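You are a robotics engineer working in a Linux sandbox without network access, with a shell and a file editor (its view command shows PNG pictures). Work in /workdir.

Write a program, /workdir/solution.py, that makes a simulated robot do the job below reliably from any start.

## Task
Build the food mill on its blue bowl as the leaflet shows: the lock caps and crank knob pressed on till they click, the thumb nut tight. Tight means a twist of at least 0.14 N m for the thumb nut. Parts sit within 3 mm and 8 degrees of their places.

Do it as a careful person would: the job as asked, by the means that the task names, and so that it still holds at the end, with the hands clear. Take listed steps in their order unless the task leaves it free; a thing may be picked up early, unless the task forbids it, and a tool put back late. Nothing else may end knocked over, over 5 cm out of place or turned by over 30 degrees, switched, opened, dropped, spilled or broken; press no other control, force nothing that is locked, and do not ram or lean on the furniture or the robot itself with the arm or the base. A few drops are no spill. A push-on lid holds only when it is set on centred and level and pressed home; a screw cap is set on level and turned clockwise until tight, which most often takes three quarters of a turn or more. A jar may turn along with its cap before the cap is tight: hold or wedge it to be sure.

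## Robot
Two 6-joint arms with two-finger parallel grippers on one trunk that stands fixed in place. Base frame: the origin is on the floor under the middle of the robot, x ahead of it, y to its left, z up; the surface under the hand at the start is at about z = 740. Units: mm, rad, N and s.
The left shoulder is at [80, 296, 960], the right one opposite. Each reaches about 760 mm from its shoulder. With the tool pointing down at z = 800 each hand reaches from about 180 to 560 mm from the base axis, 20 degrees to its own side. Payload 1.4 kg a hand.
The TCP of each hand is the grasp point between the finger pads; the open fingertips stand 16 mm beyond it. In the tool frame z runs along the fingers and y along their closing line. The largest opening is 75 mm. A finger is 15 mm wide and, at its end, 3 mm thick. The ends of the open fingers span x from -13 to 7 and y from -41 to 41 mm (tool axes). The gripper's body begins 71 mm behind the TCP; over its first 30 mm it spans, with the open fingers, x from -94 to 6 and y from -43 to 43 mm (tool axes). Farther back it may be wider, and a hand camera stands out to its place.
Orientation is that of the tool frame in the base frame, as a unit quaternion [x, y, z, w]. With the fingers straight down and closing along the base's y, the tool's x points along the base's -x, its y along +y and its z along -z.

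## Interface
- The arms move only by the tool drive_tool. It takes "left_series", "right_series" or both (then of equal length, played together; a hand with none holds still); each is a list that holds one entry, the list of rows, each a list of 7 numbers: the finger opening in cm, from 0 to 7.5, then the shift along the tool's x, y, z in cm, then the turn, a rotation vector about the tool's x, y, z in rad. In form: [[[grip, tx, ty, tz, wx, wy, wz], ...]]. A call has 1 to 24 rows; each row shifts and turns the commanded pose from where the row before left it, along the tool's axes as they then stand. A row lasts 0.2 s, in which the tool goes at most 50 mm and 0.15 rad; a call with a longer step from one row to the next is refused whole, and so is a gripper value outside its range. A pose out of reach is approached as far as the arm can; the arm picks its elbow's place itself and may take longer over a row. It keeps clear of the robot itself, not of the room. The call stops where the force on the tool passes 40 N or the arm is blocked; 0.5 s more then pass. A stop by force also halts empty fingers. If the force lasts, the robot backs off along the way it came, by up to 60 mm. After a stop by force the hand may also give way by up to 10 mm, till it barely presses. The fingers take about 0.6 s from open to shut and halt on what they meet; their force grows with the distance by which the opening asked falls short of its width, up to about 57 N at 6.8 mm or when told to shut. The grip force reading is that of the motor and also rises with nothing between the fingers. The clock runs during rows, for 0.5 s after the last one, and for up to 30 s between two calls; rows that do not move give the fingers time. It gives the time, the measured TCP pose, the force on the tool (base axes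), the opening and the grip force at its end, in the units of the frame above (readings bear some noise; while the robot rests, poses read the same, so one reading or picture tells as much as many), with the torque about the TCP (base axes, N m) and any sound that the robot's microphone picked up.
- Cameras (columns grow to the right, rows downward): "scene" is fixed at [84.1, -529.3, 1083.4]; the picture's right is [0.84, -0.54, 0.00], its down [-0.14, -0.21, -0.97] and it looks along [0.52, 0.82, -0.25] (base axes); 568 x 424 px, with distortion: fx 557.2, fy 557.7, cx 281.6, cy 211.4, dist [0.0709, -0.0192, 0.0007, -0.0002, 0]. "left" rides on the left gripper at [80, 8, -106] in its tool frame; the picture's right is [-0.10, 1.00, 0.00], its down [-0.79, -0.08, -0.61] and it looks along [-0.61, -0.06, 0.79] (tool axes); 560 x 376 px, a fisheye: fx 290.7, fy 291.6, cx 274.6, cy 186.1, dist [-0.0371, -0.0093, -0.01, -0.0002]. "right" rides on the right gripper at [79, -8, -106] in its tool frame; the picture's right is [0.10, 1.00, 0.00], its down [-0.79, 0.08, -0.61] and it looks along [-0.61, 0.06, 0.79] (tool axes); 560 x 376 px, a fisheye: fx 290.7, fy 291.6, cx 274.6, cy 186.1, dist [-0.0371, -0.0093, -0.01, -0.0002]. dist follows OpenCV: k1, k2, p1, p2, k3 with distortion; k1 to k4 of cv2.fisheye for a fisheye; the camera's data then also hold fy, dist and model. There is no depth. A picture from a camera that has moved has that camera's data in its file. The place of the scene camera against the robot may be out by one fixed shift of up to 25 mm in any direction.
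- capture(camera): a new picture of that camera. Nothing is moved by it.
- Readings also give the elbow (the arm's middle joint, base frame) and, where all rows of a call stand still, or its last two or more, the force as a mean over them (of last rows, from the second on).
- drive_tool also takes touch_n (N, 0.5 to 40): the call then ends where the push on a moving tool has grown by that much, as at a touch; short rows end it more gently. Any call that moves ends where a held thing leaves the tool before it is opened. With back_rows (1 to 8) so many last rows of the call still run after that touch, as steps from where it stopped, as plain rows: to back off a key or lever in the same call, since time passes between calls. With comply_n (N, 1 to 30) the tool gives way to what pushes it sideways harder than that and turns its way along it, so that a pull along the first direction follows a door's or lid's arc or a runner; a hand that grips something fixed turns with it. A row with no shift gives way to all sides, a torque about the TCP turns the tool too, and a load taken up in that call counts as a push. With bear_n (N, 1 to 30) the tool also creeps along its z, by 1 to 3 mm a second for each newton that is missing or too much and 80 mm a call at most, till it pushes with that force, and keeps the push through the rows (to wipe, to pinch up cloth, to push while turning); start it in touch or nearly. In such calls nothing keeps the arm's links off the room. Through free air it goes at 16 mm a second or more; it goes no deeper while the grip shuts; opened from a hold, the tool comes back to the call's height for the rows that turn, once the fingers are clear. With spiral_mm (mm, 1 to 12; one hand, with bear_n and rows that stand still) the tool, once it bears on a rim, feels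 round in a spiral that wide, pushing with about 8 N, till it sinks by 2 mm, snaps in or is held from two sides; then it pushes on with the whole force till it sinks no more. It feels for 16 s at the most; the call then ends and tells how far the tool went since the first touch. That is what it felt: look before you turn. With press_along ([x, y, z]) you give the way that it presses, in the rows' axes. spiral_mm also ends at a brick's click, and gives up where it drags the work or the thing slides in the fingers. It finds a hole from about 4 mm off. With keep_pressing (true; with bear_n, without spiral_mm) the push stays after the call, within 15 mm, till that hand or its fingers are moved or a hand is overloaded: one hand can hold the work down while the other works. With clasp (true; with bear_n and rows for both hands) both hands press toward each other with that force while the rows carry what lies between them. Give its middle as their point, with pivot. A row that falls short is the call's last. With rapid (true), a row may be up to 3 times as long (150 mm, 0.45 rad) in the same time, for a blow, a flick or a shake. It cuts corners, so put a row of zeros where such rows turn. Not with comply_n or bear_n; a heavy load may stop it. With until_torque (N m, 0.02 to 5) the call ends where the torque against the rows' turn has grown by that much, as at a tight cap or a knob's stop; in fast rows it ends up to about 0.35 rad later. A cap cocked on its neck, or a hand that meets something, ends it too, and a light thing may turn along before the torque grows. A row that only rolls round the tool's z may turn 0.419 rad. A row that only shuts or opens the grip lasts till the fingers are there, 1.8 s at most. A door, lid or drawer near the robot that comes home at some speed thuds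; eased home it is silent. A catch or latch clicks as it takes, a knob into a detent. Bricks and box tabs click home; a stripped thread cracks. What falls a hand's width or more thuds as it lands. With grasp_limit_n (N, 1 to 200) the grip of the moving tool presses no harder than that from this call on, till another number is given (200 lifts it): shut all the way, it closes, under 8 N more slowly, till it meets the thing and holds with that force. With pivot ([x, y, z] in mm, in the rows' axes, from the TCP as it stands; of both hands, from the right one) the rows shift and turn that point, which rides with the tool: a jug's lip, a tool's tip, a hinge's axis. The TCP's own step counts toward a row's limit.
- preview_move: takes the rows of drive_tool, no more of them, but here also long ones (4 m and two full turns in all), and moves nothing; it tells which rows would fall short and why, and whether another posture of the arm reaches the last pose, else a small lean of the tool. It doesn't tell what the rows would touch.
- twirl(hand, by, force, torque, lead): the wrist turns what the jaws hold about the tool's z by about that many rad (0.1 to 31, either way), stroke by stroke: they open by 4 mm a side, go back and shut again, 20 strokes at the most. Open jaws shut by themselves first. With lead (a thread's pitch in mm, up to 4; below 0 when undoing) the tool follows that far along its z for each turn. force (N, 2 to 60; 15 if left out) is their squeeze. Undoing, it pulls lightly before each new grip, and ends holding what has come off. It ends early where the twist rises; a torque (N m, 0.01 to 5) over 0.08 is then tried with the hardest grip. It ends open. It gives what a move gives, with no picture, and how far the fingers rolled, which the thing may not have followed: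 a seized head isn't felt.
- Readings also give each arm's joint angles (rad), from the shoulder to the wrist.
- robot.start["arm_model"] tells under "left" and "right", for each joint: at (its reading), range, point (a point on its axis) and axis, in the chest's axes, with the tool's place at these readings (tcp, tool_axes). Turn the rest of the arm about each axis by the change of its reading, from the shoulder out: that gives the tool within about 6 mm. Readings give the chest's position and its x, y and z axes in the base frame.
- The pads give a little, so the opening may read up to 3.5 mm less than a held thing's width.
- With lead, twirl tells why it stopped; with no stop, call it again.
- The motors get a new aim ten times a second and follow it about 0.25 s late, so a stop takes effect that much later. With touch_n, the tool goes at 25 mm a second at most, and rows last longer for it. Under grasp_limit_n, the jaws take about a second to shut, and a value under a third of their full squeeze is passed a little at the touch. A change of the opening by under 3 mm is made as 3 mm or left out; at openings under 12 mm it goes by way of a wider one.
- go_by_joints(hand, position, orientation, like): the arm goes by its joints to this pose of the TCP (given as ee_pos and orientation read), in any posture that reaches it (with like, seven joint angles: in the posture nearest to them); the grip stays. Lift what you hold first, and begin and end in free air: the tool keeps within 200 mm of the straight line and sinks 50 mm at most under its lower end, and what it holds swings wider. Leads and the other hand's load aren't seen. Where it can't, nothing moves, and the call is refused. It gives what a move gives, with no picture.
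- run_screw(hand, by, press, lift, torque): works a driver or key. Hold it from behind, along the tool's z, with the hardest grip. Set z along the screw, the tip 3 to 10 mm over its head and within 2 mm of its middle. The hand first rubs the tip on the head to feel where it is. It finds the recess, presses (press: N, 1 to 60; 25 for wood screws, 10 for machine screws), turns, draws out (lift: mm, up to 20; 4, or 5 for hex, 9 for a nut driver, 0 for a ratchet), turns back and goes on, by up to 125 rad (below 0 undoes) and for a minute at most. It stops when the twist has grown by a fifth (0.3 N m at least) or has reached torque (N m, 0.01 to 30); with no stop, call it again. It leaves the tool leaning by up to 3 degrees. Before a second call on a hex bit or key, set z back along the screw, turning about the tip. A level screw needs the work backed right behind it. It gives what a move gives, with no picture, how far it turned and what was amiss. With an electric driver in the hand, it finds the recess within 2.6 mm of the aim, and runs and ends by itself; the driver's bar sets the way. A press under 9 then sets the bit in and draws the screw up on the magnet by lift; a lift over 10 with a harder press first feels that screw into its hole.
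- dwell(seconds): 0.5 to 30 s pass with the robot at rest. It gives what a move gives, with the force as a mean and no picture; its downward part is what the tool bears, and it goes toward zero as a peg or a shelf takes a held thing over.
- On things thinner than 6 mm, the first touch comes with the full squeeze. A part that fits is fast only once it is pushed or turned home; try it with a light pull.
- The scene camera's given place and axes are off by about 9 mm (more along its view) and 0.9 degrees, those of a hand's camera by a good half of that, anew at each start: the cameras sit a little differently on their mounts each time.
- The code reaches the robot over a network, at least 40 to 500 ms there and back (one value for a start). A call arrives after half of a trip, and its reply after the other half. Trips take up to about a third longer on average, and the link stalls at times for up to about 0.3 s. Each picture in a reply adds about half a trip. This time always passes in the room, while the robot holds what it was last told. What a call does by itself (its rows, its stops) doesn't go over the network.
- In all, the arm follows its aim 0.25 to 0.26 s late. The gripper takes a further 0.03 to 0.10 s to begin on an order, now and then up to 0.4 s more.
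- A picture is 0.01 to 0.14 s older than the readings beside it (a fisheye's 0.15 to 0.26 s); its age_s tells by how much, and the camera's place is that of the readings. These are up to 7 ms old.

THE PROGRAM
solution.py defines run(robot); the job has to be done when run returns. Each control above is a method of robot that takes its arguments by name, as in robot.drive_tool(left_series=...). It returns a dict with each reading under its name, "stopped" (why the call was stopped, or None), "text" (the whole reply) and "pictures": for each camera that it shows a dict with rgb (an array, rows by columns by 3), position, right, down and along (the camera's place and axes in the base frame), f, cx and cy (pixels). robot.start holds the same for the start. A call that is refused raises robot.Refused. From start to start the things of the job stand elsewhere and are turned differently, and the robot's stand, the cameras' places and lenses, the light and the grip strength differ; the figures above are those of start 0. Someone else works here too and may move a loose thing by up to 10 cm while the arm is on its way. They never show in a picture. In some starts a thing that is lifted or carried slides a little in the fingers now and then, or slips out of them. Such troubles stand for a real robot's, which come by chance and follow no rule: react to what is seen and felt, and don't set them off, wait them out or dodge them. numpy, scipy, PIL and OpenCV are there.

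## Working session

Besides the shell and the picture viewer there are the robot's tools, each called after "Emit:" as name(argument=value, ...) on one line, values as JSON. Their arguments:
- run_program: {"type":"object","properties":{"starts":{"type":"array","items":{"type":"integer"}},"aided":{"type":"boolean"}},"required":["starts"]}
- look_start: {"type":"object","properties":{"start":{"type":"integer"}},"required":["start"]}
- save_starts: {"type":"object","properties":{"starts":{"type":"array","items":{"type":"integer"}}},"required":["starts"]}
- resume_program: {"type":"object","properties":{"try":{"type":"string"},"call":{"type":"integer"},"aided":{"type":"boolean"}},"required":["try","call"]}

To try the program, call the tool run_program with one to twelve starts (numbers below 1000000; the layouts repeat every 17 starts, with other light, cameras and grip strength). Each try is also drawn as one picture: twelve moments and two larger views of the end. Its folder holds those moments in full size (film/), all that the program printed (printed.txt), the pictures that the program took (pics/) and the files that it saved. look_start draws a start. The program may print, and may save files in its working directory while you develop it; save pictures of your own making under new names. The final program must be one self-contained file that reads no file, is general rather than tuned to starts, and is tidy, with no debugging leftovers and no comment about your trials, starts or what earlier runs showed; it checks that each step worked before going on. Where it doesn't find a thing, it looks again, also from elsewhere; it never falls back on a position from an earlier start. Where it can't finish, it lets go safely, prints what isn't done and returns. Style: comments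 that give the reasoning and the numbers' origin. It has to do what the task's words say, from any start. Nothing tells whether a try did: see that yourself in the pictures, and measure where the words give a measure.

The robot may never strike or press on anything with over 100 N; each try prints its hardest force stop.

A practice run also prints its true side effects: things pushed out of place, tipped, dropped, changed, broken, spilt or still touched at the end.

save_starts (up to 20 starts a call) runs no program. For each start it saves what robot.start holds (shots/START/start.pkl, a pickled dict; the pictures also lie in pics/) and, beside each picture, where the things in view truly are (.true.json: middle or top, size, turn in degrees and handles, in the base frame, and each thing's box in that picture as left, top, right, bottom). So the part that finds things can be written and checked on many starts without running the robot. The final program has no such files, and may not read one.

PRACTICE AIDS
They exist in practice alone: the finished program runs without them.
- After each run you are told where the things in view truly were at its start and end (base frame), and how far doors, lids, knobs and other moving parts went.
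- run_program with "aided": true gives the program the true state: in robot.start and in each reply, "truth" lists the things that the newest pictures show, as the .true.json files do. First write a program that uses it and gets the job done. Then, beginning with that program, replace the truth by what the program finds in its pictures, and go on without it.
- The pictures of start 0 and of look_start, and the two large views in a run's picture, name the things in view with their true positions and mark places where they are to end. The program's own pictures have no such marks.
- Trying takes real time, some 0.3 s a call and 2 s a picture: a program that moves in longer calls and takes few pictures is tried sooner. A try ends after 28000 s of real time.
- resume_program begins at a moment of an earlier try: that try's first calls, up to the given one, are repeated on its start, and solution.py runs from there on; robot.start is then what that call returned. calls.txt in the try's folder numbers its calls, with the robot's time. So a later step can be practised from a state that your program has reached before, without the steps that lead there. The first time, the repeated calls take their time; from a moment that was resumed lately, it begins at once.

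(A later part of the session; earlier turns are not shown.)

```bash
cd /workdir; cat src/d_sight.py src/e_kin.py src/f_belief.py
```

```text
# ----------------------------------------------------------------------------------------------
# Seeing. A thing's pose is measured by laying its model's edges over those of a picture.
# ----------------------------------------------------------------------------------------------

class View:
    """One picture of a hand's fisheye, with the states that both arms had when it was taken."""

    BINS = 8                        # edge directions told apart in the coarse search

    def __init__(self, picture, hand, states):
        self.hand, self.states = hand, states
        self.rgb = picture['rgb']
        self.focal = np.array([picture['f'], picture['fy']])
        self.centre = np.array([picture['cx'], picture['cy']])
        self.k = np.array(picture['dist'])
        self.size = np.array(self.rgb.shape[1::-1])
        # The lens blurs light, not grey values: edges lie unbiased only in the squared picture.
        self.light = cv2.GaussianBlur((self.rgb.astype(np.float32) / 255) ** 2, (0, 0), 0.6)
        steps = norm(np.diff(self.light[20:200:3, 120:440], axis=1))
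        self.grain = float(np.median(steps / (self.light[20:200:3, 121:440].mean(2) + 0.02)))
        self.strength = self.tints = None

    def pixel(self, x):
        """Pixels of points in the camera's frame (OpenCV's fisheye model)."""
        r = np.maximum(np.hypot(x[..., 0], x[..., 1]), 1e-9)
        angle = np.arctan2(r, x[..., 2])
        return x[..., :2] * (angle * self.stretch(angle) / r)[..., None] * self.focal + self.centre

    def stretch(self, angle):
        t, k = np.minimum(angle, 1.25) ** 2, self.k
        return 1 + t * (k[0] + t * (k[1] + t * (k[2] + t * k[3])))

    def ray(self, uv):
        m = (np.asarray(uv, float) - self.centre) / self.focal
        r = angle = np.maximum(norm(m), 1e-9)
        for _ in range(8):
            angle = r / self.stretch(angle)
        return np.concatenate([m * (np.sin(angle) / r)[..., None], np.cos(angle)[..., None]], -1)

    def inside(self, uv):
        """Within the frame and short of the fisheye's dark rim."""
        return ((uv > 4) & (uv < self.size - 5)).all(-1) & (norm(uv - self.centre) < 268)

    def sample(self, image, uv):
        """Interpolated values at an array (rows, columns, 2) of pixels."""
        return cv2.remap(image, uv.astype(np.float32), None, cv2.INTER_LINEAR, borderMode=cv2.BORDER_REPLICATE)

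    def linearise(self, T, X):
        """Pixels of a thing's points X, and their change with a twist in the thing's frame."""
        x = apply(T, X)
        uv = self.pixel(x)
        slide = np.stack([self.pixel(x + 0.01 * T[:3, i]) - uv for i in range(3)], -1) / 0.01
        return uv, np.concatenate([slide, np.cross(X[:, None], slide)], -1)

    def edge_score(self, uv, normals):
        """Mean edge strength (0 to 1) across the normals, for many placings uv of some points."""
        if self.strength is None:
            smooth = cv2.GaussianBlur(np.log(self.light + 0.02), (0, 0), 1.0)
            gx, gy = cv2.Sobel(smooth, -1, 1, 0, scale=1 / 8), cv2.Sobel(smooth, -1, 0, 1, scale=1 / 8)
            xx, xy, yy = (gx * gx).sum(2), (gx * gy).sum(2), (gy * gy).sum(2)
            a = np.arange(self.BINS) * math.pi / self.BINS
            g = np.sqrt(np.maximum([c * c * xx + 2 * c * s * xy + s * s * yy
                                    for c, s in zip(np.cos(a).tolist(), np.sin(a).tolist())], 0))
            g = np.maximum(g - np.roll(g, self.BINS // 2, 0) - 0.3 * self.grain, 0)
            self.strength = g / (g + 0.12)
        bins = np.round(np.arctan2(normals[:, 1], normals[:, 0]) * self.BINS / math.pi).astype(int) % self.BINS
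        uv = np.clip(uv + 0.5, 0, self.size - 1).astype(int)
        return self.strength[bins, uv[..., 1], uv[..., 0]].mean(-1)

    def nearest_edges(self, uv, normals, reach):
        """For each point, how far along its normal the likeliest edge lies, and its weight."""
        steps = np.arange(-reach - 1, reach + 1.01, 0.5)
        across = uv[:, None] + steps[None, :, None] * normals[:, None]
        along = (normals[:, ::-1] * (1.1, -1.1))[:, None]
        profile = sum(self.sample(self.light, across + k * along) for k in (-1, 0, 1)) / 3
        slope, level = norm(profile[:, 2:] - profile[:, :-2]), profile[:, 1:-1].mean(2) + 0.02
        peak = (slope[:, 1:-1] >= slope[:, :-2]) & (slope[:, 1:-1] > slope[:, 2:])
        merit = peak * np.sqrt(slope / level)[:, 1:-1] * np.exp(-0.5 * (steps[2:-2] / (0.6 * reach)) ** 2)
        i, j = np.arange(len(uv)), merit.argmax(1) + 1
        a, b, c = slope[i, j - 1], slope[i, j], slope[i, j + 1]
        offset = steps[1:-1][j] + 0.25 * (a - c) / np.minimum(a - 2 * b + c, -1e-9)
        weight = np.clip((b / level[i, j] - 1.3 * self.grain - 0.01) / (0.08 + self.grain), 0, 1)
        weight *= merit.max(1) > 0
        return np.where(weight > 0, offset, 0), weight


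class Fit:
    """A shape laid over a picture. 'pose' is in the camera's frame; 'screens' lists the shapes
    that may hide it, with their poses in that frame."""

    def __init__(self, view, shape, pose, screens):
        self.view, self.shape, self.pose, self.screens = view, shape, pose, screens
        self.match = self.seen = 0.0
        self.information, self.pull = np.zeros((6, 6)), np.zeros(6)
        self.trace()

    def trace(self):
        """Lists the edge points that the camera should see, about 3 pixels apart."""
        view, T = self.view, self.pose
        eye = inv(T)[:3, 3]
        self.scale = norm(eye - self.shape.middle) / view.focal[0]          # mm a pixel
        X, tangents = self.shape.edges(eye, max(3 * self.scale, self.shape.radius / 22))
        own = np.flatnonzero(~self.shape.hides(X, eye))
        keep = own[view.inside(view.pixel(apply(T, X[own])))]
        for shape, pose in self.screens:
            into = inv(pose)
            keep = keep[~shape.hides(apply(into @ T, X[keep]), into[:3, 3])]
        self.X, self.tangents, self.seen = X[keep], tangents[keep], len(keep) / max(len(own), 1)

    def project(self):
        uv, J = self.view.linearise(self.pose, self.X)
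        along = unit(np.einsum('nij,nj->ni', J[..., :3], self.tangents))
        return uv, along[:, ::-1] * (1, -1), J

    def search(self, spread):
        """Moves to the best overlap within three deviations: first over a grid of shifts in
        the picture, then over random draws of all the other freedoms."""
        uv, normals, J = (a[::len(self.X) // 120 + 1] for a in self.project())
        to_pixels = J.mean(0)
        wander = to_pixels @ spread @ to_pixels.T + 0.01 * np.eye(2)
        gain = spread @ to_pixels.T @ np.linalg.inv(wander)
        far = np.minimum(3.2 * np.sqrt(np.diag(wander)), 90)
        stride = max(1.2, math.sqrt(far.prod()) / 40)
        grid = np.stack(np.meshgrid(*(np.arange(-(f // stride), f // stride + 1) * stride for f in far)), -1)
        twists = grid.reshape(-1, 2) @ gain.T
        values, vectors = np.linalg.eigh(spread - gain @ wander @ gain.T + gain @ gain.T)
        root = vectors * np.sqrt(np.maximum(values, 0))
        firmness = np.linalg.inv(spread)
        rng = np.random.default_rng(0)
        for shrink in (1.2, 0.6, 0.3, 0.0):
            placed = uv + (twists @ J.reshape(-1, 6).T).reshape(len(twists), -1, 2)
            score = self.view.edge_score(placed, normals) - 0.006 * (twists @ firmness * twists).sum(1)
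            best = twists[np.argsort(-score)[:6]]
            twists = np.vstack([best, np.repeat(best, 80, 0) + shrink * rng.normal(size=(80 * len(best), 6)) @ root.T])
        self.pose = self.pose @ pose_of(best[0])
        self.trace()

    def refine(self, spread):
        """Fits the pose to the edges, given its covariance beforehand. 'match' becomes the
        share of the model's edge points that lie on an edge of the picture."""
        if len(self.X) < 10:
            return self
        start, firmness = self.pose, np.linalg.inv(spread)
        _, normals, J = self.project()
        J = np.einsum('ni,nij->nj', normals, J)
        unsure = math.sqrt((J @ spread * J).sum(1).mean())
        if unsure > 1.3:
            self.search(spread)
        for reach in (3.5, 2.5, 2.0, 2.0) if unsure > 0.7 else (2.5, 2.0):
            if len(self.X) < 10:
                return self
            uv, normals, J = self.project()
            J = np.einsum('ni,nij->nj', normals, J)
            offset, weight = self.view.nearest_edges(uv, normals, reach)
            # Two edges side by side blur into one, which lies between them.
            apart = uv[:, None] - uv
            sideways = np.abs((apart * normals[:, None]).sum(2))
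            twins = ((norm(apart) < 4) & (sideways > 0.9) & (sideways < 2.8)
                     & (np.abs(normals @ normals.T) > 0.9)).any(1)
            before, step = twist_of(inv(start) @ self.pose), np.zeros(6)
            for _ in range(4):
                miss = J @ step - offset
                w = weight * np.where(twins, 0.3, 1) / (1 + (miss / (reach / 4)) ** 2) / 0.45 ** 2
                self.information = J.T @ (J * w[:, None])
                step = np.linalg.solve(self.information + firmness, J.T @ (w * offset) - firmness @ before)
            miss = J @ step - offset
            self.pose, self.pull = self.pose @ pose_of(step), J.T @ (w * miss)
            self.match = float((np.minimum(2 * weight, 1) * (np.abs(miss) < np.where(twins, 1.4, 0.9))).mean())
            if reach > 2:
                self.trace()
        return self

    def floor(self):
        """Covariance of what no number of points averages out (blur, shading, the model's own
        errors): 0.15 pixel sideways, and 0.2 pixel on the thing's size and turn."""
        sight = self.shape.middle - inv(self.pose)[:3, 3]
        share = 0.2 * self.scale / self.shape.radius
        F = np.diag([(0.15 * self.scale) ** 2] * 3 + [(1.5 * share) ** 2] * 3)
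        F[:3, :3] += share ** 2 * np.outer(sight, sight)
        A = adjoint(shift(*self.shape.middle))
        return A @ F @ A.T


# ----------------------------------------------------------------------------------------------
# The arm's kinematics, and a model of how its true pose differs from its readings.
# ----------------------------------------------------------------------------------------------

JOINTS = [0, 1, 3, 4, 5, 6]         # the third of the seven readings belongs to no joint


class Chain:
    """One arm. Its errors are 6 joint offsets, 4 bendings under weight, 3 link lengths and the
    shift (3) and tilt (2) of its foot. Their spreads are set to cover the 2 to 6 degrees and
    few millimetres that the robot's description gives."""

    SPREAD = np.array([0.6 * DEG] + [1.8 * DEG] * 5 + [0.15 * DEG, 0.2 * DEG, 0.5 * DEG, 1.0 * DEG]
                      + [1.5] * 3 + [5.0, 3.0, 3.0] + [0.5 * DEG, 0.8 * DEG])
    MASS = [1.3, 1.0, 0.4, 0.4, 0.7]        # rough kg of the links; only their ratio matters

    def __init__(self, model, chest):
        self.zero = np.array(model['at'])[JOINTS]
        self.limits = np.array(model['range'])[JOINTS]
        self.points = np.array(model['point'])[JOINTS] + chest
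        self.axes = unit(np.array(model['axis'])[JOINTS])
        u, _, vt = np.linalg.svd(np.array(model['tool_axes']).T)
        self.tool = frame(u @ vt, np.array(model['tcp']) + chest)
        self.foot = self.points[0]

    def forward(self, q):
        """The tool's pose, and a point on each joint's axis with the axis."""
        R, t = EYE3, np.zeros(3)
        points, axes = np.empty((6, 3)), np.empty((6, 3))
        for i in range(6):
            points[i], axes[i] = R @ self.points[i] + t, R @ self.axes[i]
            R = R @ rot(self.axes[i] * (q[i] - self.zero[i]))
            t = points[i] - R @ self.points[i]
        return frame(R, t) @ self.tool, points, axes

    def pose(self, q):
        return self.forward(q)[0]

    def solve(self, T, q):
        """Joint angles near q that give the pose T, or None if it is out of reach."""
        q = np.array(q, float)
        lever = 200.0               # weighs a turn against a shift
        for _ in range(30):
            now, points, axes = self.forward(q)
            miss = np.concatenate([T[:3, 3] - now[:3, 3], lever * turn_of(T[:3, :3] @ now[:3, :3].T)])
            if miss @ miss < 1e-4:
                return q
            J = np.vstack([cross(axes.T, (now[:3, 3] - points).T), lever * axes.T])
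            step = np.linalg.solve(J.T @ J + 4 * np.eye(6), J.T @ miss)
            q += step * min(1.0, 0.5 / np.abs(step).max())
        return None

    def guess(self, T):
        """A posture with the elbow up that points at T, for 'solve' to start from."""
        heading = math.atan2(T[1, 3] - self.foot[1], T[0, 3] - self.foot[0])
        local = rot_z(-heading) @ T[:3, :3]
        pitch = math.atan2(local[0, 2], -local[2, 2])
        roll = yaw_of(rot_y(pitch) @ local @ np.diag([-1.0, 1.0, -1.0]))
        return np.array([-heading, 0.8, 1.2, float(np.clip(1.1 - pitch, -1.2, 1.4)), math.pi / 2, roll])

    def room(self, q):
        """Least distance of the joints from their limits."""
        return -1.0 if q is None else np.minimum(q - self.limits[:, 0], self.limits[:, 1] - q).min()

    def correction(self, q, errors):
        """The motion that takes the tool as read to the tool as it is, and how that varies
        with the errors (as twists in the base frame)."""
        read, points, axes = self.forward(q)
        weights = [(points[1] + points[2]) / 2, (points[2] + points[3]) / 2, points[4], points[5],
                   apply(read, (-40, 0, -100))]
        load = np.array([sum(axes[i] @ cross(weights[k] - points[i], -9.81e-3 * self.MASS[k] * UP)
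                             for k in range(i - 1, 5)) for i in range(1, 5)])
        bent = q + errors[:6]
        bent[1:5] += errors[6:10] * load
        true, points, axes = self.forward(bent)
        links = unit(points[2:5] - points[1:4])
        true[:3, 3] += errors[10:13] @ links
        foot = shift(*(self.foot + errors[13:16])) @ frame(rot((*errors[16:], 0))) @ shift(*-self.foot)
        J = np.zeros((6, 18))
        J[:3, :6], J[3:, :6] = cross(points.T, axes.T), axes.T
        J[:, 6:10] = J[:, 1:5] * load
        J[:3, 10:13] = links.T
        J[:, 13:] = adjoint(shift(*self.foot))[:, :5]
        return foot @ true @ inv(read), J


# ----------------------------------------------------------------------------------------------
# The estimate: one Kalman filter over the arms' errors, the cameras' mounts and every part's
# pose. Each picture of a part thus also calibrates the arm that took it.
# ----------------------------------------------------------------------------------------------

class Belief:
    def __init__(self):
        self.nodes, self.P = [], np.zeros((0, 0))

    def add(self, node, spread):
        """Gives the node its slots in the state."""
        n = len(self.P)
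        node.slots = np.arange(n, n + len(spread))
        self.P = np.pad(self.P, (0, len(spread)))
        self.P[node.slots, node.slots] = np.square(spread)
        self.nodes.append(node)

    def snapshot(self):
        return self.P.copy(), [dict(vars(node)) for node in self.nodes]

    def restore(self, snapshot):
        self.P = snapshot[0].copy()
        for node, fields in zip(self.nodes, snapshot[1]):
            vars(node).update(fields)

    def between(self, a, b, states=None):
        """Pose of b in a's frame (None is the base frame), and how a twist of it in its own
        frame varies with the state."""
        Ta, Ja = (np.eye(4), 0) if a is None else a.locate(len(self.P), states)
        Tb, Jb = b.locate(len(self.P), states)
        return inv(Ta) @ Tb, adjoint(inv(Tb)) @ (Jb - Ja)

    def spread(self, a, b, states=None):
        G = self.between(a, b, states)[1]
        return G @ self.P @ G.T

    def update(self, a, b, pose, information, pull=np.zeros(6), states=None):
        """Takes in that b lies at 'pose' in a's frame: an iterated Kalman step on the cost
        e'He/2 + pull'e of the twist e from that pose."""
        moved = np.zeros(len(self.P))
        for _ in range(4):
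            now, G = self.between(a, b, states)
            PG = self.P @ G.T
            gain = PG @ np.linalg.inv(np.eye(6) + information @ G @ PG)
            step = -gain @ (information @ (twist_of(inv(pose) @ now) - G @ moved) + pull) - moved
            moved += step
            for node in self.nodes:
                node.nudge(step[node.slots])
            if norm(G @ step * (1, 1, 1, 100, 100, 100)) < 1:
                break
        self.P -= gain @ information @ PG.T
        self.P = (self.P + self.P.T) / 2

    def assume(self, a, b, pose, spread, about=np.eye(4)):
        """Takes in what contact implies. The spread is given in the frame 'about' (within b's);
        an endless one leaves that freedom open."""
        A = adjoint(inv(about)) / np.asarray(spread, float)[:, None]
        self.update(a, b, pose, A.T @ A)

    def loosen(self, thing, spread, about=None):
        """Admits that a thing may have moved; 'about' is the frame (in the base) of the spread."""
        A = np.eye(6) if about is None else adjoint(inv(thing.pose) @ about)
        self.P[np.ix_(thing.slots, thing.slots)] += A @ np.diag(np.square(spread)) @ A.T

    def put(self, thing, parent, pose, spread):
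        """Starts a thing's estimate afresh, at a pose in the base frame."""
        thing.parent, thing.known = parent, True
        thing.local = pose if parent is None else inv(parent.pose) @ pose
        self.P[thing.slots] = self.P[:, thing.slots] = 0
        self.P[thing.slots, thing.slots] = np.square(spread)

    def attach(self, thing, parent):
        """From now on the thing moves with the parent (a hand, a part, or None)."""
        thing.local, G = self.between(parent, thing)
        thing.parent = parent
        self.P[thing.slots] = G @ self.P
        self.P[:, thing.slots] = self.P @ G.T


class Thing:
    """A rigid thing whose pose is kept in the frame of what carries it."""

    def __init__(self, belief, name, shape, spread=np.ones(6), parent=None, local=None):
        self.name, self.shape, self.parent, self.known = name, shape, parent, local is not None
        self.local = np.eye(4) if local is None else local
        belief.add(self, spread)

    def nudge(self, twist):
        self.local = self.local @ pose_of(twist)

    def locate(self, n, states):
        T, J = (np.eye(4), np.zeros((6, n))) if self.parent is None else self.parent.locate(n, states)
        T = T @ self.local
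        J[:, self.slots] = adjoint(T)
        return T, J

    def pose_at(self, states):
        return self.local if self.parent is None else self.parent.pose_at(states) @ self.local

    @property
    def pose(self):
        return self.pose_at(None)


class Tool:
    """A gripper's true frame: its reading, corrected by the arm's errors and by a small 'slack'
    for what those don't explain, which fades as the arm moves on."""

    SLACK = spreads(0.45, 0.1)

    def __init__(self, belief, chain):
        self.belief, self.chain = belief, chain
        self.errors, self.slack_at = np.zeros(24), np.zeros(6)
        self.state, self.cache = None, (None, None)
        belief.add(self, np.concatenate([chain.SPREAD, self.SLACK]))

    def nudge(self, step):
        self.errors, self.cache = self.errors + step, (None, None)

    def fade_slack(self, q):
        keep, slots, P = math.exp(-norm(q - self.slack_at) / 0.5), self.slots[18:], self.belief.P
        P[slots] *= keep
        P[:, slots] *= keep
        P[slots, slots] += (1 - keep ** 2) * self.SLACK ** 2
        self.nudge(np.concatenate([np.zeros(18), (keep - 1) * self.errors[18:]]))
        self.slack_at = q

    def corrected(self, states):
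        state = self.state if states is None else states[self]
        if self.cache[0] is not state:
            fix, J = self.chain.correction(state.q, self.errors[:18])
            T = fix @ state.read @ pose_of(self.errors[18:])
            self.cache = state, (T, np.hstack([J, adjoint(T)]))
        return self.cache[1]

    def locate(self, n, states):
        J = np.zeros((6, n))
        T, J[:, self.slots] = self.corrected(states)
        return T, J

    def pose_at(self, states):
        return self.corrected(states)[0]

    @property
    def pose(self):
        return self.pose_at(None)

    def joints_for(self, T, near=None):
        """The joint readings at which the tool truly has the pose T, or None."""
        q = self.chain.solve(T, self.chain.guess(T) if near is None else near)
        for _ in range(2):
            if q is not None:
                fix = self.chain.correction(q, self.errors[:18])[0]
                q = self.chain.solve(inv(fix) @ T @ inv(pose_of(self.errors[18:])), q)
        return q
```

```bash
cd /workdir; cat src/g_hand.py src/h_cell.py
```

```text
# ----------------------------------------------------------------------------------------------
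# Moving. Poses given to a hand are true poses; it works out the readings that belong to them.
# ----------------------------------------------------------------------------------------------

class Setback(Exception):
    """A step didn't go as planned; the text says what was seen or felt."""


class Reading:
    def __init__(self, read, q, opening):
        self.read, self.q, self.opening = read, q, opening


def camera_pose(picture):
    u, _, vt = np.linalg.svd(np.array([picture['right'], picture['down'], picture['along']]).T)
    return frame(u @ vt, picture['position'])


def aimed(heading, pitch):
    """The tool pointing down, then leaned forward by pitch and turned to the heading. The
    fingers close across the heading, and the camera is behind them."""
    return rot_z(heading) @ rot_y(-pitch) @ np.diag([-1.0, 1.0, -1.0])


def raised(T, by):
    return shift(z=by) @ T


class Hand(Tool):
    ROW_MM, ROW_RAD = 36.0, 0.12    # safely under a row's limits of 50 mm and 0.15 rad
    # At rest in free air, friction keeps each joint within about this much of its aim.
    LAG = np.array([0.3, 0.7, 0.8, 1.0, 0.9, 1.0]) * DEG

    # N m per rad of each joint, measured by pushing on the table.
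    STIFFNESS = np.array([220, 450, 300, 25, 20, 15])

    def __init__(self, cell, side):
        start = cell.robot.start
        super().__init__(cell.belief, Chain(start['arm_model'][side], np.array(start['chest position'])))
        self.cell, self.side, self.load = cell, side, None
        self.take_in(start)
        self.aim, self.grip = self.state.q, self.state.opening
        self.given_mount = inv(self.state.read) @ camera_pose(start['pictures'][side])
        # "A good half" of 9 mm and 0.9 degrees, more along the view.
        self.camera = Thing(cell.belief, 'camera', None, spreads((3.2, 3.2, 6.0), 0.4), self, self.given_mount)

    def take_in(self, reply):
        key = self.side + '_'
        if key + 'ee_pos' in reply:
            self.set_reading(frame(quaternion_matrix(reply[key + 'orientation']), reply[key + 'ee_pos']),
                             np.array(reply[key + 'joint angles'])[JOINTS], reply[key + 'opening'])
            self.force = np.array(reply.get(key + 'mean force', reply[key + 'wrist_force']))
            self.torque = np.array(reply[key + 'torque'])

    def set_reading(self, read, near, opening):
        q = self.chain.solve(read, near)
        self.state = Reading(read, near if q is None else q, opening)

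    def heading_to(self, point):
        return math.atan2(point[1] - self.chain.foot[1], point[0] - self.chain.foot[0])

    def reach(self, T, near=None, room=3 * DEG):
        """Joint readings for the pose, if they are clear of the limits."""
        q = self.joints_for(T, near)
        return q if self.chain.room(q) > room else None

    def divide(self, q0, q1, pace=1.0):
        """Postures from q0 (left out) to q1 that lie at most a row apart."""
        n = 1
        while True:
            path = [q0 + (q1 - q0) * (i / n) for i in range(n + 1)]
            poses = [self.chain.pose(q) for q in path]
            steps = np.array([twist_of(inv(a) @ b) for a, b in zip(poses, poses[1:])])
            longest = max(norm(steps[:, :3]).max() / self.ROW_MM, norm(steps[:, 3:]).max() / self.ROW_RAD) / pace
            if longest <= 1:
                return path[1:]
            n = max(n + 1, math.ceil(n * longest))

    def series(self, path):
        grip = float(np.clip(self.grip, 0, 75)) / 10
        poses = [self.chain.pose(q) for q in [self.aim, *path]]
        return {self.side + '_series': [[[grip] + (twist_of(inv(a) @ b) * (0.1, 0.1, 0.1, 1, 1, 1)).round(6).tolist()
                                         for a, b in zip(poses, poses[1:])]]}

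    def allowed(self, path):
        """Whether the robot finds the path clear of its own stand and other arm."""
        some = path[::-math.ceil(len(path) / 24)][::-1]
        return 'every row' in self.cell.robot.preview_move(**self.series(some))['text']

    def drive(self, path, wait=0, **options):
        """Moves the aim through the postures, then stands for 'wait' rows, in which the
        joints creep closer to it. Gives the reply; a stop leaves the aim where the arm is."""
        path = list(path)
        path += [path[-1] if path else self.aim] * wait
        for chunk in np.array_split(np.array(path), math.ceil(len(path) / 24)):
            reply = self.cell.call('drive_tool', **self.series(chunk), **options)
            self.aim = chunk[-1]
            self.halted = reply['stopped'] or ('out of reach' in reply['text'] and 'out of reach')
            if self.halted or 'bear_n' in options or 'comply_n' in options:
                self.aim = self.state.q
                break
        return reply

    def follow(self, path, wait=2):
        """A move through free air, which nothing should stop."""
        self.drive(path, wait)
        if self.halted:
            raise Setback(f'the {self.side} arm was stopped: {self.halted}')
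        if wait > 1:
            self.aim = self.state.q + np.clip(self.aim - self.state.q, -self.LAG, self.LAG)

    def straight(self, T, step, start=None):
        """Postures along the straight line to T, the last one at T."""
        q = self.state.q if start is None else start
        T0 = self.chain.correction(q, self.errors[:18])[0] @ self.chain.pose(q) @ pose_of(self.errors[18:])
        turn, way = turn_of(T0[:3, :3].T @ T[:3, :3]), T[:3, 3] - T0[:3, 3]
        n = max(1, math.ceil(max(norm(way) / step, norm(turn) / (0.8 * self.ROW_RAD))))
        path = []
        for i in range(1, n + 1):
            q = self.reach(frame(T0[:3, :3] @ rot(turn * i / n), T0[:3, 3] + way * i / n), q, 0.3 * DEG)
            if q is None:
                raise Setback(f'a pose is out of the {self.side} arm\'s reach')
            path.append(q)
        return path

    def keeping_lag(self, path):
        """The aims for a short path: joints that go on keep their lead, so nothing jumps."""
        return [q + self.aim - self.state.q for q in path]

    def line(self, T, step=20.0, wait=2):
        self.follow(self.keeping_lag(self.straight(T, step)), wait)

    def miss(self, T, point=(0, 0, 0)):
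        """How far a point of the tool's frame is from where the pose T would have it."""
        return apply(T, point) - apply(self.pose, point)

    def settle(self, T, point=(0, 0, 0), within=0.7, tries=5):
        """Corrects for friction until the point is there. A joint that breaks loose overshoots,
        so only part of the error is asked for each time."""
        for _ in range(tries):
            miss = self.miss(T, point)
            askew = norm(turn_of(T[:3, :3] @ self.pose[:3, :3].T))
            if norm(miss[:2]) < within and abs(miss[2]) < 1.5 * within and askew < 1.0 * DEG:
                return True
            goal = self.straight(T, 1e3)[-1]
            self.follow(self.divide(self.aim, self.aim + 0.7 * (goal - self.state.q)))
        return False

    def pushing(self, q, force, point=(0, 0, 10)):
        """The aim with which the soft joints, held at q, exert a force at a point of the tool."""
        T, points, axes = self.chain.forward(q)
        return q + (np.cross((apply(T, point) - points) / 1000, force) * axes).sum(1) / self.STIFFNESS

    def set_grip(self, opening, **options):
        self.grip = opening
        return self.drive([], 1, **options)

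    def photograph(self):
        picture = self.cell.call('capture', camera=self.side)['pictures'][self.side]
        # The camera's place is given with more digits than the tool's.
        self.set_reading(camera_pose(picture) @ inv(self.given_mount), self.state.q, self.state.opening)
        return View(picture, self, {hand: hand.state for hand in self.cell.hands})


# ----------------------------------------------------------------------------------------------
# The work cell: both hands, the parts, and what must be kept clear of.
# ----------------------------------------------------------------------------------------------

PARTS = ['bowl', 'hopper', 'disc', 'rotor', 'spring', 'collar', 'bridge', 'cap', 'cap', 'crank', 'nut', 'knob']
NEAREST_WALL = 365.0                # until it is seen: the left shoulder itself needs this much room


class Cell:
    def __init__(self, robot):
        self.robot, self.belief = robot, Belief()
        self.left, self.right = self.hands = Hand(self, 'left'), Hand(self, 'right')
        self.parts = [Thing(self.belief, name, SHAPES[name]) for name in PARTS]
        self.clutter = []           # (shape, pose) of other things on the table
        self.front, self.wall = 200.0, NEAREST_WALL       # the table's near and left edges

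    def call(self, control, **arguments):
        reply = getattr(self.robot, control)(**arguments)
        for hand in self.hands:
            hand.take_in(reply)
        return reply

    def part(self, name):
        return next(p for p in self.parts if p.name == name)

    def on_table(self, X, margin):
        wall = self.wall if self.wall > NEAREST_WALL else FREE
        return (X[..., 0] > self.front + margin) & (X[..., 1] < wall - margin)

    # ---- measuring

    def screens(self, view, but=()):
        """All shapes that may hide something, in the camera's frame."""
        into = inv(view.hand.camera.pose_at(view.states))
        found = [(p.shape, into @ p.pose_at(view.states)) for p in self.parts if p.known and p not in but]
        for hand, state in view.states.items():
            found += gripper_shapes(into @ hand.pose_at(view.states), state.opening)
        return found

    def take_fit(self, view, node, fit):
        blunt = np.linalg.inv(np.eye(6) + fit.information @ fit.floor())
        self.belief.update(view.hand.camera, node, fit.pose, blunt @ fit.information, blunt @ fit.pull, view.states)

    def overlay(self, view, part):
        """The part's edges where the view should show them."""
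        pose = inv(view.hand.camera.pose_at(view.states)) @ part.pose_at(view.states)
        return Fit(view, part.shape, pose, self.screens(view, [part]))

    def fit(self, view, node, shape, screens):
        pose, G = self.belief.between(view.hand.camera, node, view.states)
        fit = Fit(view, shape, pose, screens)
        return fit.refine(G @ self.belief.P @ G.T + fit.floor())

    def measure_fingers(self, view):
        fit = self.fit(view, view.hand, FingerOutline(view.states[view.hand].opening), [])
        if fit.match > 0.6:
            self.take_fit(view, view.hand, fit)
        return fit

    def measure(self, view, things):
        """Fits the things in turn and takes in the good fits; gives all the fits."""
        for hand, state in view.states.items():
            hand.fade_slack(state.q)
        fits = {}
        for thing in things:
            fit = fits[thing] = self.fit(view, thing, thing.shape, self.screens(view, [thing]))
            fit.good = fit.match > 0.4 and fit.seen > 0.25
            if fit.good:
                self.take_fit(view, thing, fit)
        return fits

    def look(self, hand, first=()):
        """Takes a picture and measures the named things, after the large ones nearby."""
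        view = hand.photograph()
        eye = hand.camera.pose
        near = [p for p in self.parts if p.known and p not in first and p.shape.radius > 30
                and norm(p.pose[:3, 3] - eye[:3, 3]) < 400 and angle_between(p.pose[:3, 3] - eye[:3, 3], eye[:3, 2]) < 55 * DEG]
        view.fits = self.measure(view, near + list(first))
        return view

    # ---- keeping clear

    def obstacles(self, but=()):
        """Shapes that stand in the way, with the inverse of their poses."""
        found = [(p.shape, p.pose) for p in self.parts if p.known and p not in but and not isinstance(p.parent, Hand)]
        return [(shape, inv(pose)) for shape, pose in found + self.clutter]

    def clearance(self, T, opening, obstacles, load=None, enough=25.0, table=True):
        """Least distance of a gripper at T, and of the points 'load' in its frame, from the room."""
        cloud = gripper_cloud(opening) if load is None else np.vstack([gripper_cloud(opening), load])
        least = enough
        for points, radius in [(cloud, 0.0)] + HAND_BALLS:
            X = apply(T, points)
            least = min(least, self.wall - X[:, 1].max() - radius)
            if table or radius:
                least = min(least, X[:, 2].min() - TABLE - radius)
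            centre = X.mean(0)
            size = norm(X - centre).max() + radius
            for shape, into in obstacles:
                if norm(apply(into, centre) - shape.middle) < size + shape.radius + least:
                    least = min(least, shape.clearance(apply(into, X), least + radius) - radius)
        return least

    def load_points(self, hand):
        return None if hand.load is None else apply(hand.load.local, hand.load.shape.points)

    def travel(self, hand, T, grip=None, wait=2):
        """Goes to T: directly by the joints if that is clear, else over the lowest clear height."""
        goal = hand.reach(T)
        if goal is None:
            raise Setback(f'a pose is out of the {hand.side} arm\'s reach')
        obstacles, load, start = self.obstacles(), self.load_points(hand), hand.pose
        opening = max(hand.state.opening, grip or 0)
        ends = [self.clearance(P, opening, obstacles, load) for P in (start, T)]
        best = None
        for height in (0, 790, 820, 850, 880, 910, 940, 970):
            stations = [hand.state.q] + [self.above(hand, P, height) for P in (start, T) if P[2, 3] < height - 5] + [goal]
            if any(q is None for q in stations):
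                continue
            path = [q for a, b in zip(stations, stations[1:]) for q in hand.divide(a, b)]
            spare = 25.0
            for q in path[:-1]:
                P = hand.chain.correction(q, hand.errors[:18])[0] @ hand.chain.pose(q)
                # Under way the joints trail by up to 15 mm; near the ends, the ends' room must do.
                wanted = min([18.0] + [end - 2 + 0.15 * norm(P[:3, 3] - E[:3, 3]) for end, E in zip(ends, (start, T))])
                spare = min(spare, self.clearance(P, opening, obstacles, load) - wanted)
                if best is not None and spare < best[0]:
                    break
            if (best is None or spare > best[0]) and hand.allowed(path):
                best = spare, stations
                if spare >= 0:
                    break
        if best is None or best[0] < -12:
            raise Setback(f'no clear way for the {hand.side} arm')
        stations = [hand.aim] + best[1][1:]
        if grip is not None:
            hand.grip = grip
        hand.follow([q for a, b in zip(stations, stations[1:]) for q in hand.divide(a, b)], wait)

    def above(self, hand, T, height):
        """A posture over T at that height, drawn in toward the arm's foot as far as its reach asks."""
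        inward = unit((hand.chain.foot - T[:3, 3]) * (1, 1, 0))
        for back in (0, 25, 50, 80, 120):
            q = hand.reach(shift(*(inward * back + UP * (height - T[2, 3]))) @ T)
            if q is not None:
                return q
        return None

    def go_see(self, hand, point, distance, pitch, grip=None, heading=None):
        """Brings the point into the free part of the picture, 22 degrees off the tool's z, with
        the tool leaned as near to 'pitch' as reach and room allow."""
        heading = hand.heading_to(point) if heading is None else heading
        obstacles, load = self.obstacles(), self.load_points(hand)
        options = itertools.product((0, 8, -8, 16, 24, 32, 40, 50), (0, 15, -15, 30, -30), (0, 40, 80))
        for lean, aside, farther in sorted(options, key=lambda o: abs(o[0]) + 0.8 * abs(o[1]) + 0.4 * o[2]):
            R = aimed(heading + aside * DEG, pitch + lean * DEG)
            sight = R @ rot_y(-22 * DEG) @ UP
            T = frame(R, point - (distance + farther) * sight - R @ hand.camera.local[:3, 3])
            q = hand.reach(T)
            if q is not None and self.clearance(T, grip or hand.grip, obstacles, load) > 20 and hand.allowed([q]):
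                return self.travel(hand, T, grip)
        raise Setback(f'the {hand.side} arm finds no place to look from')
```

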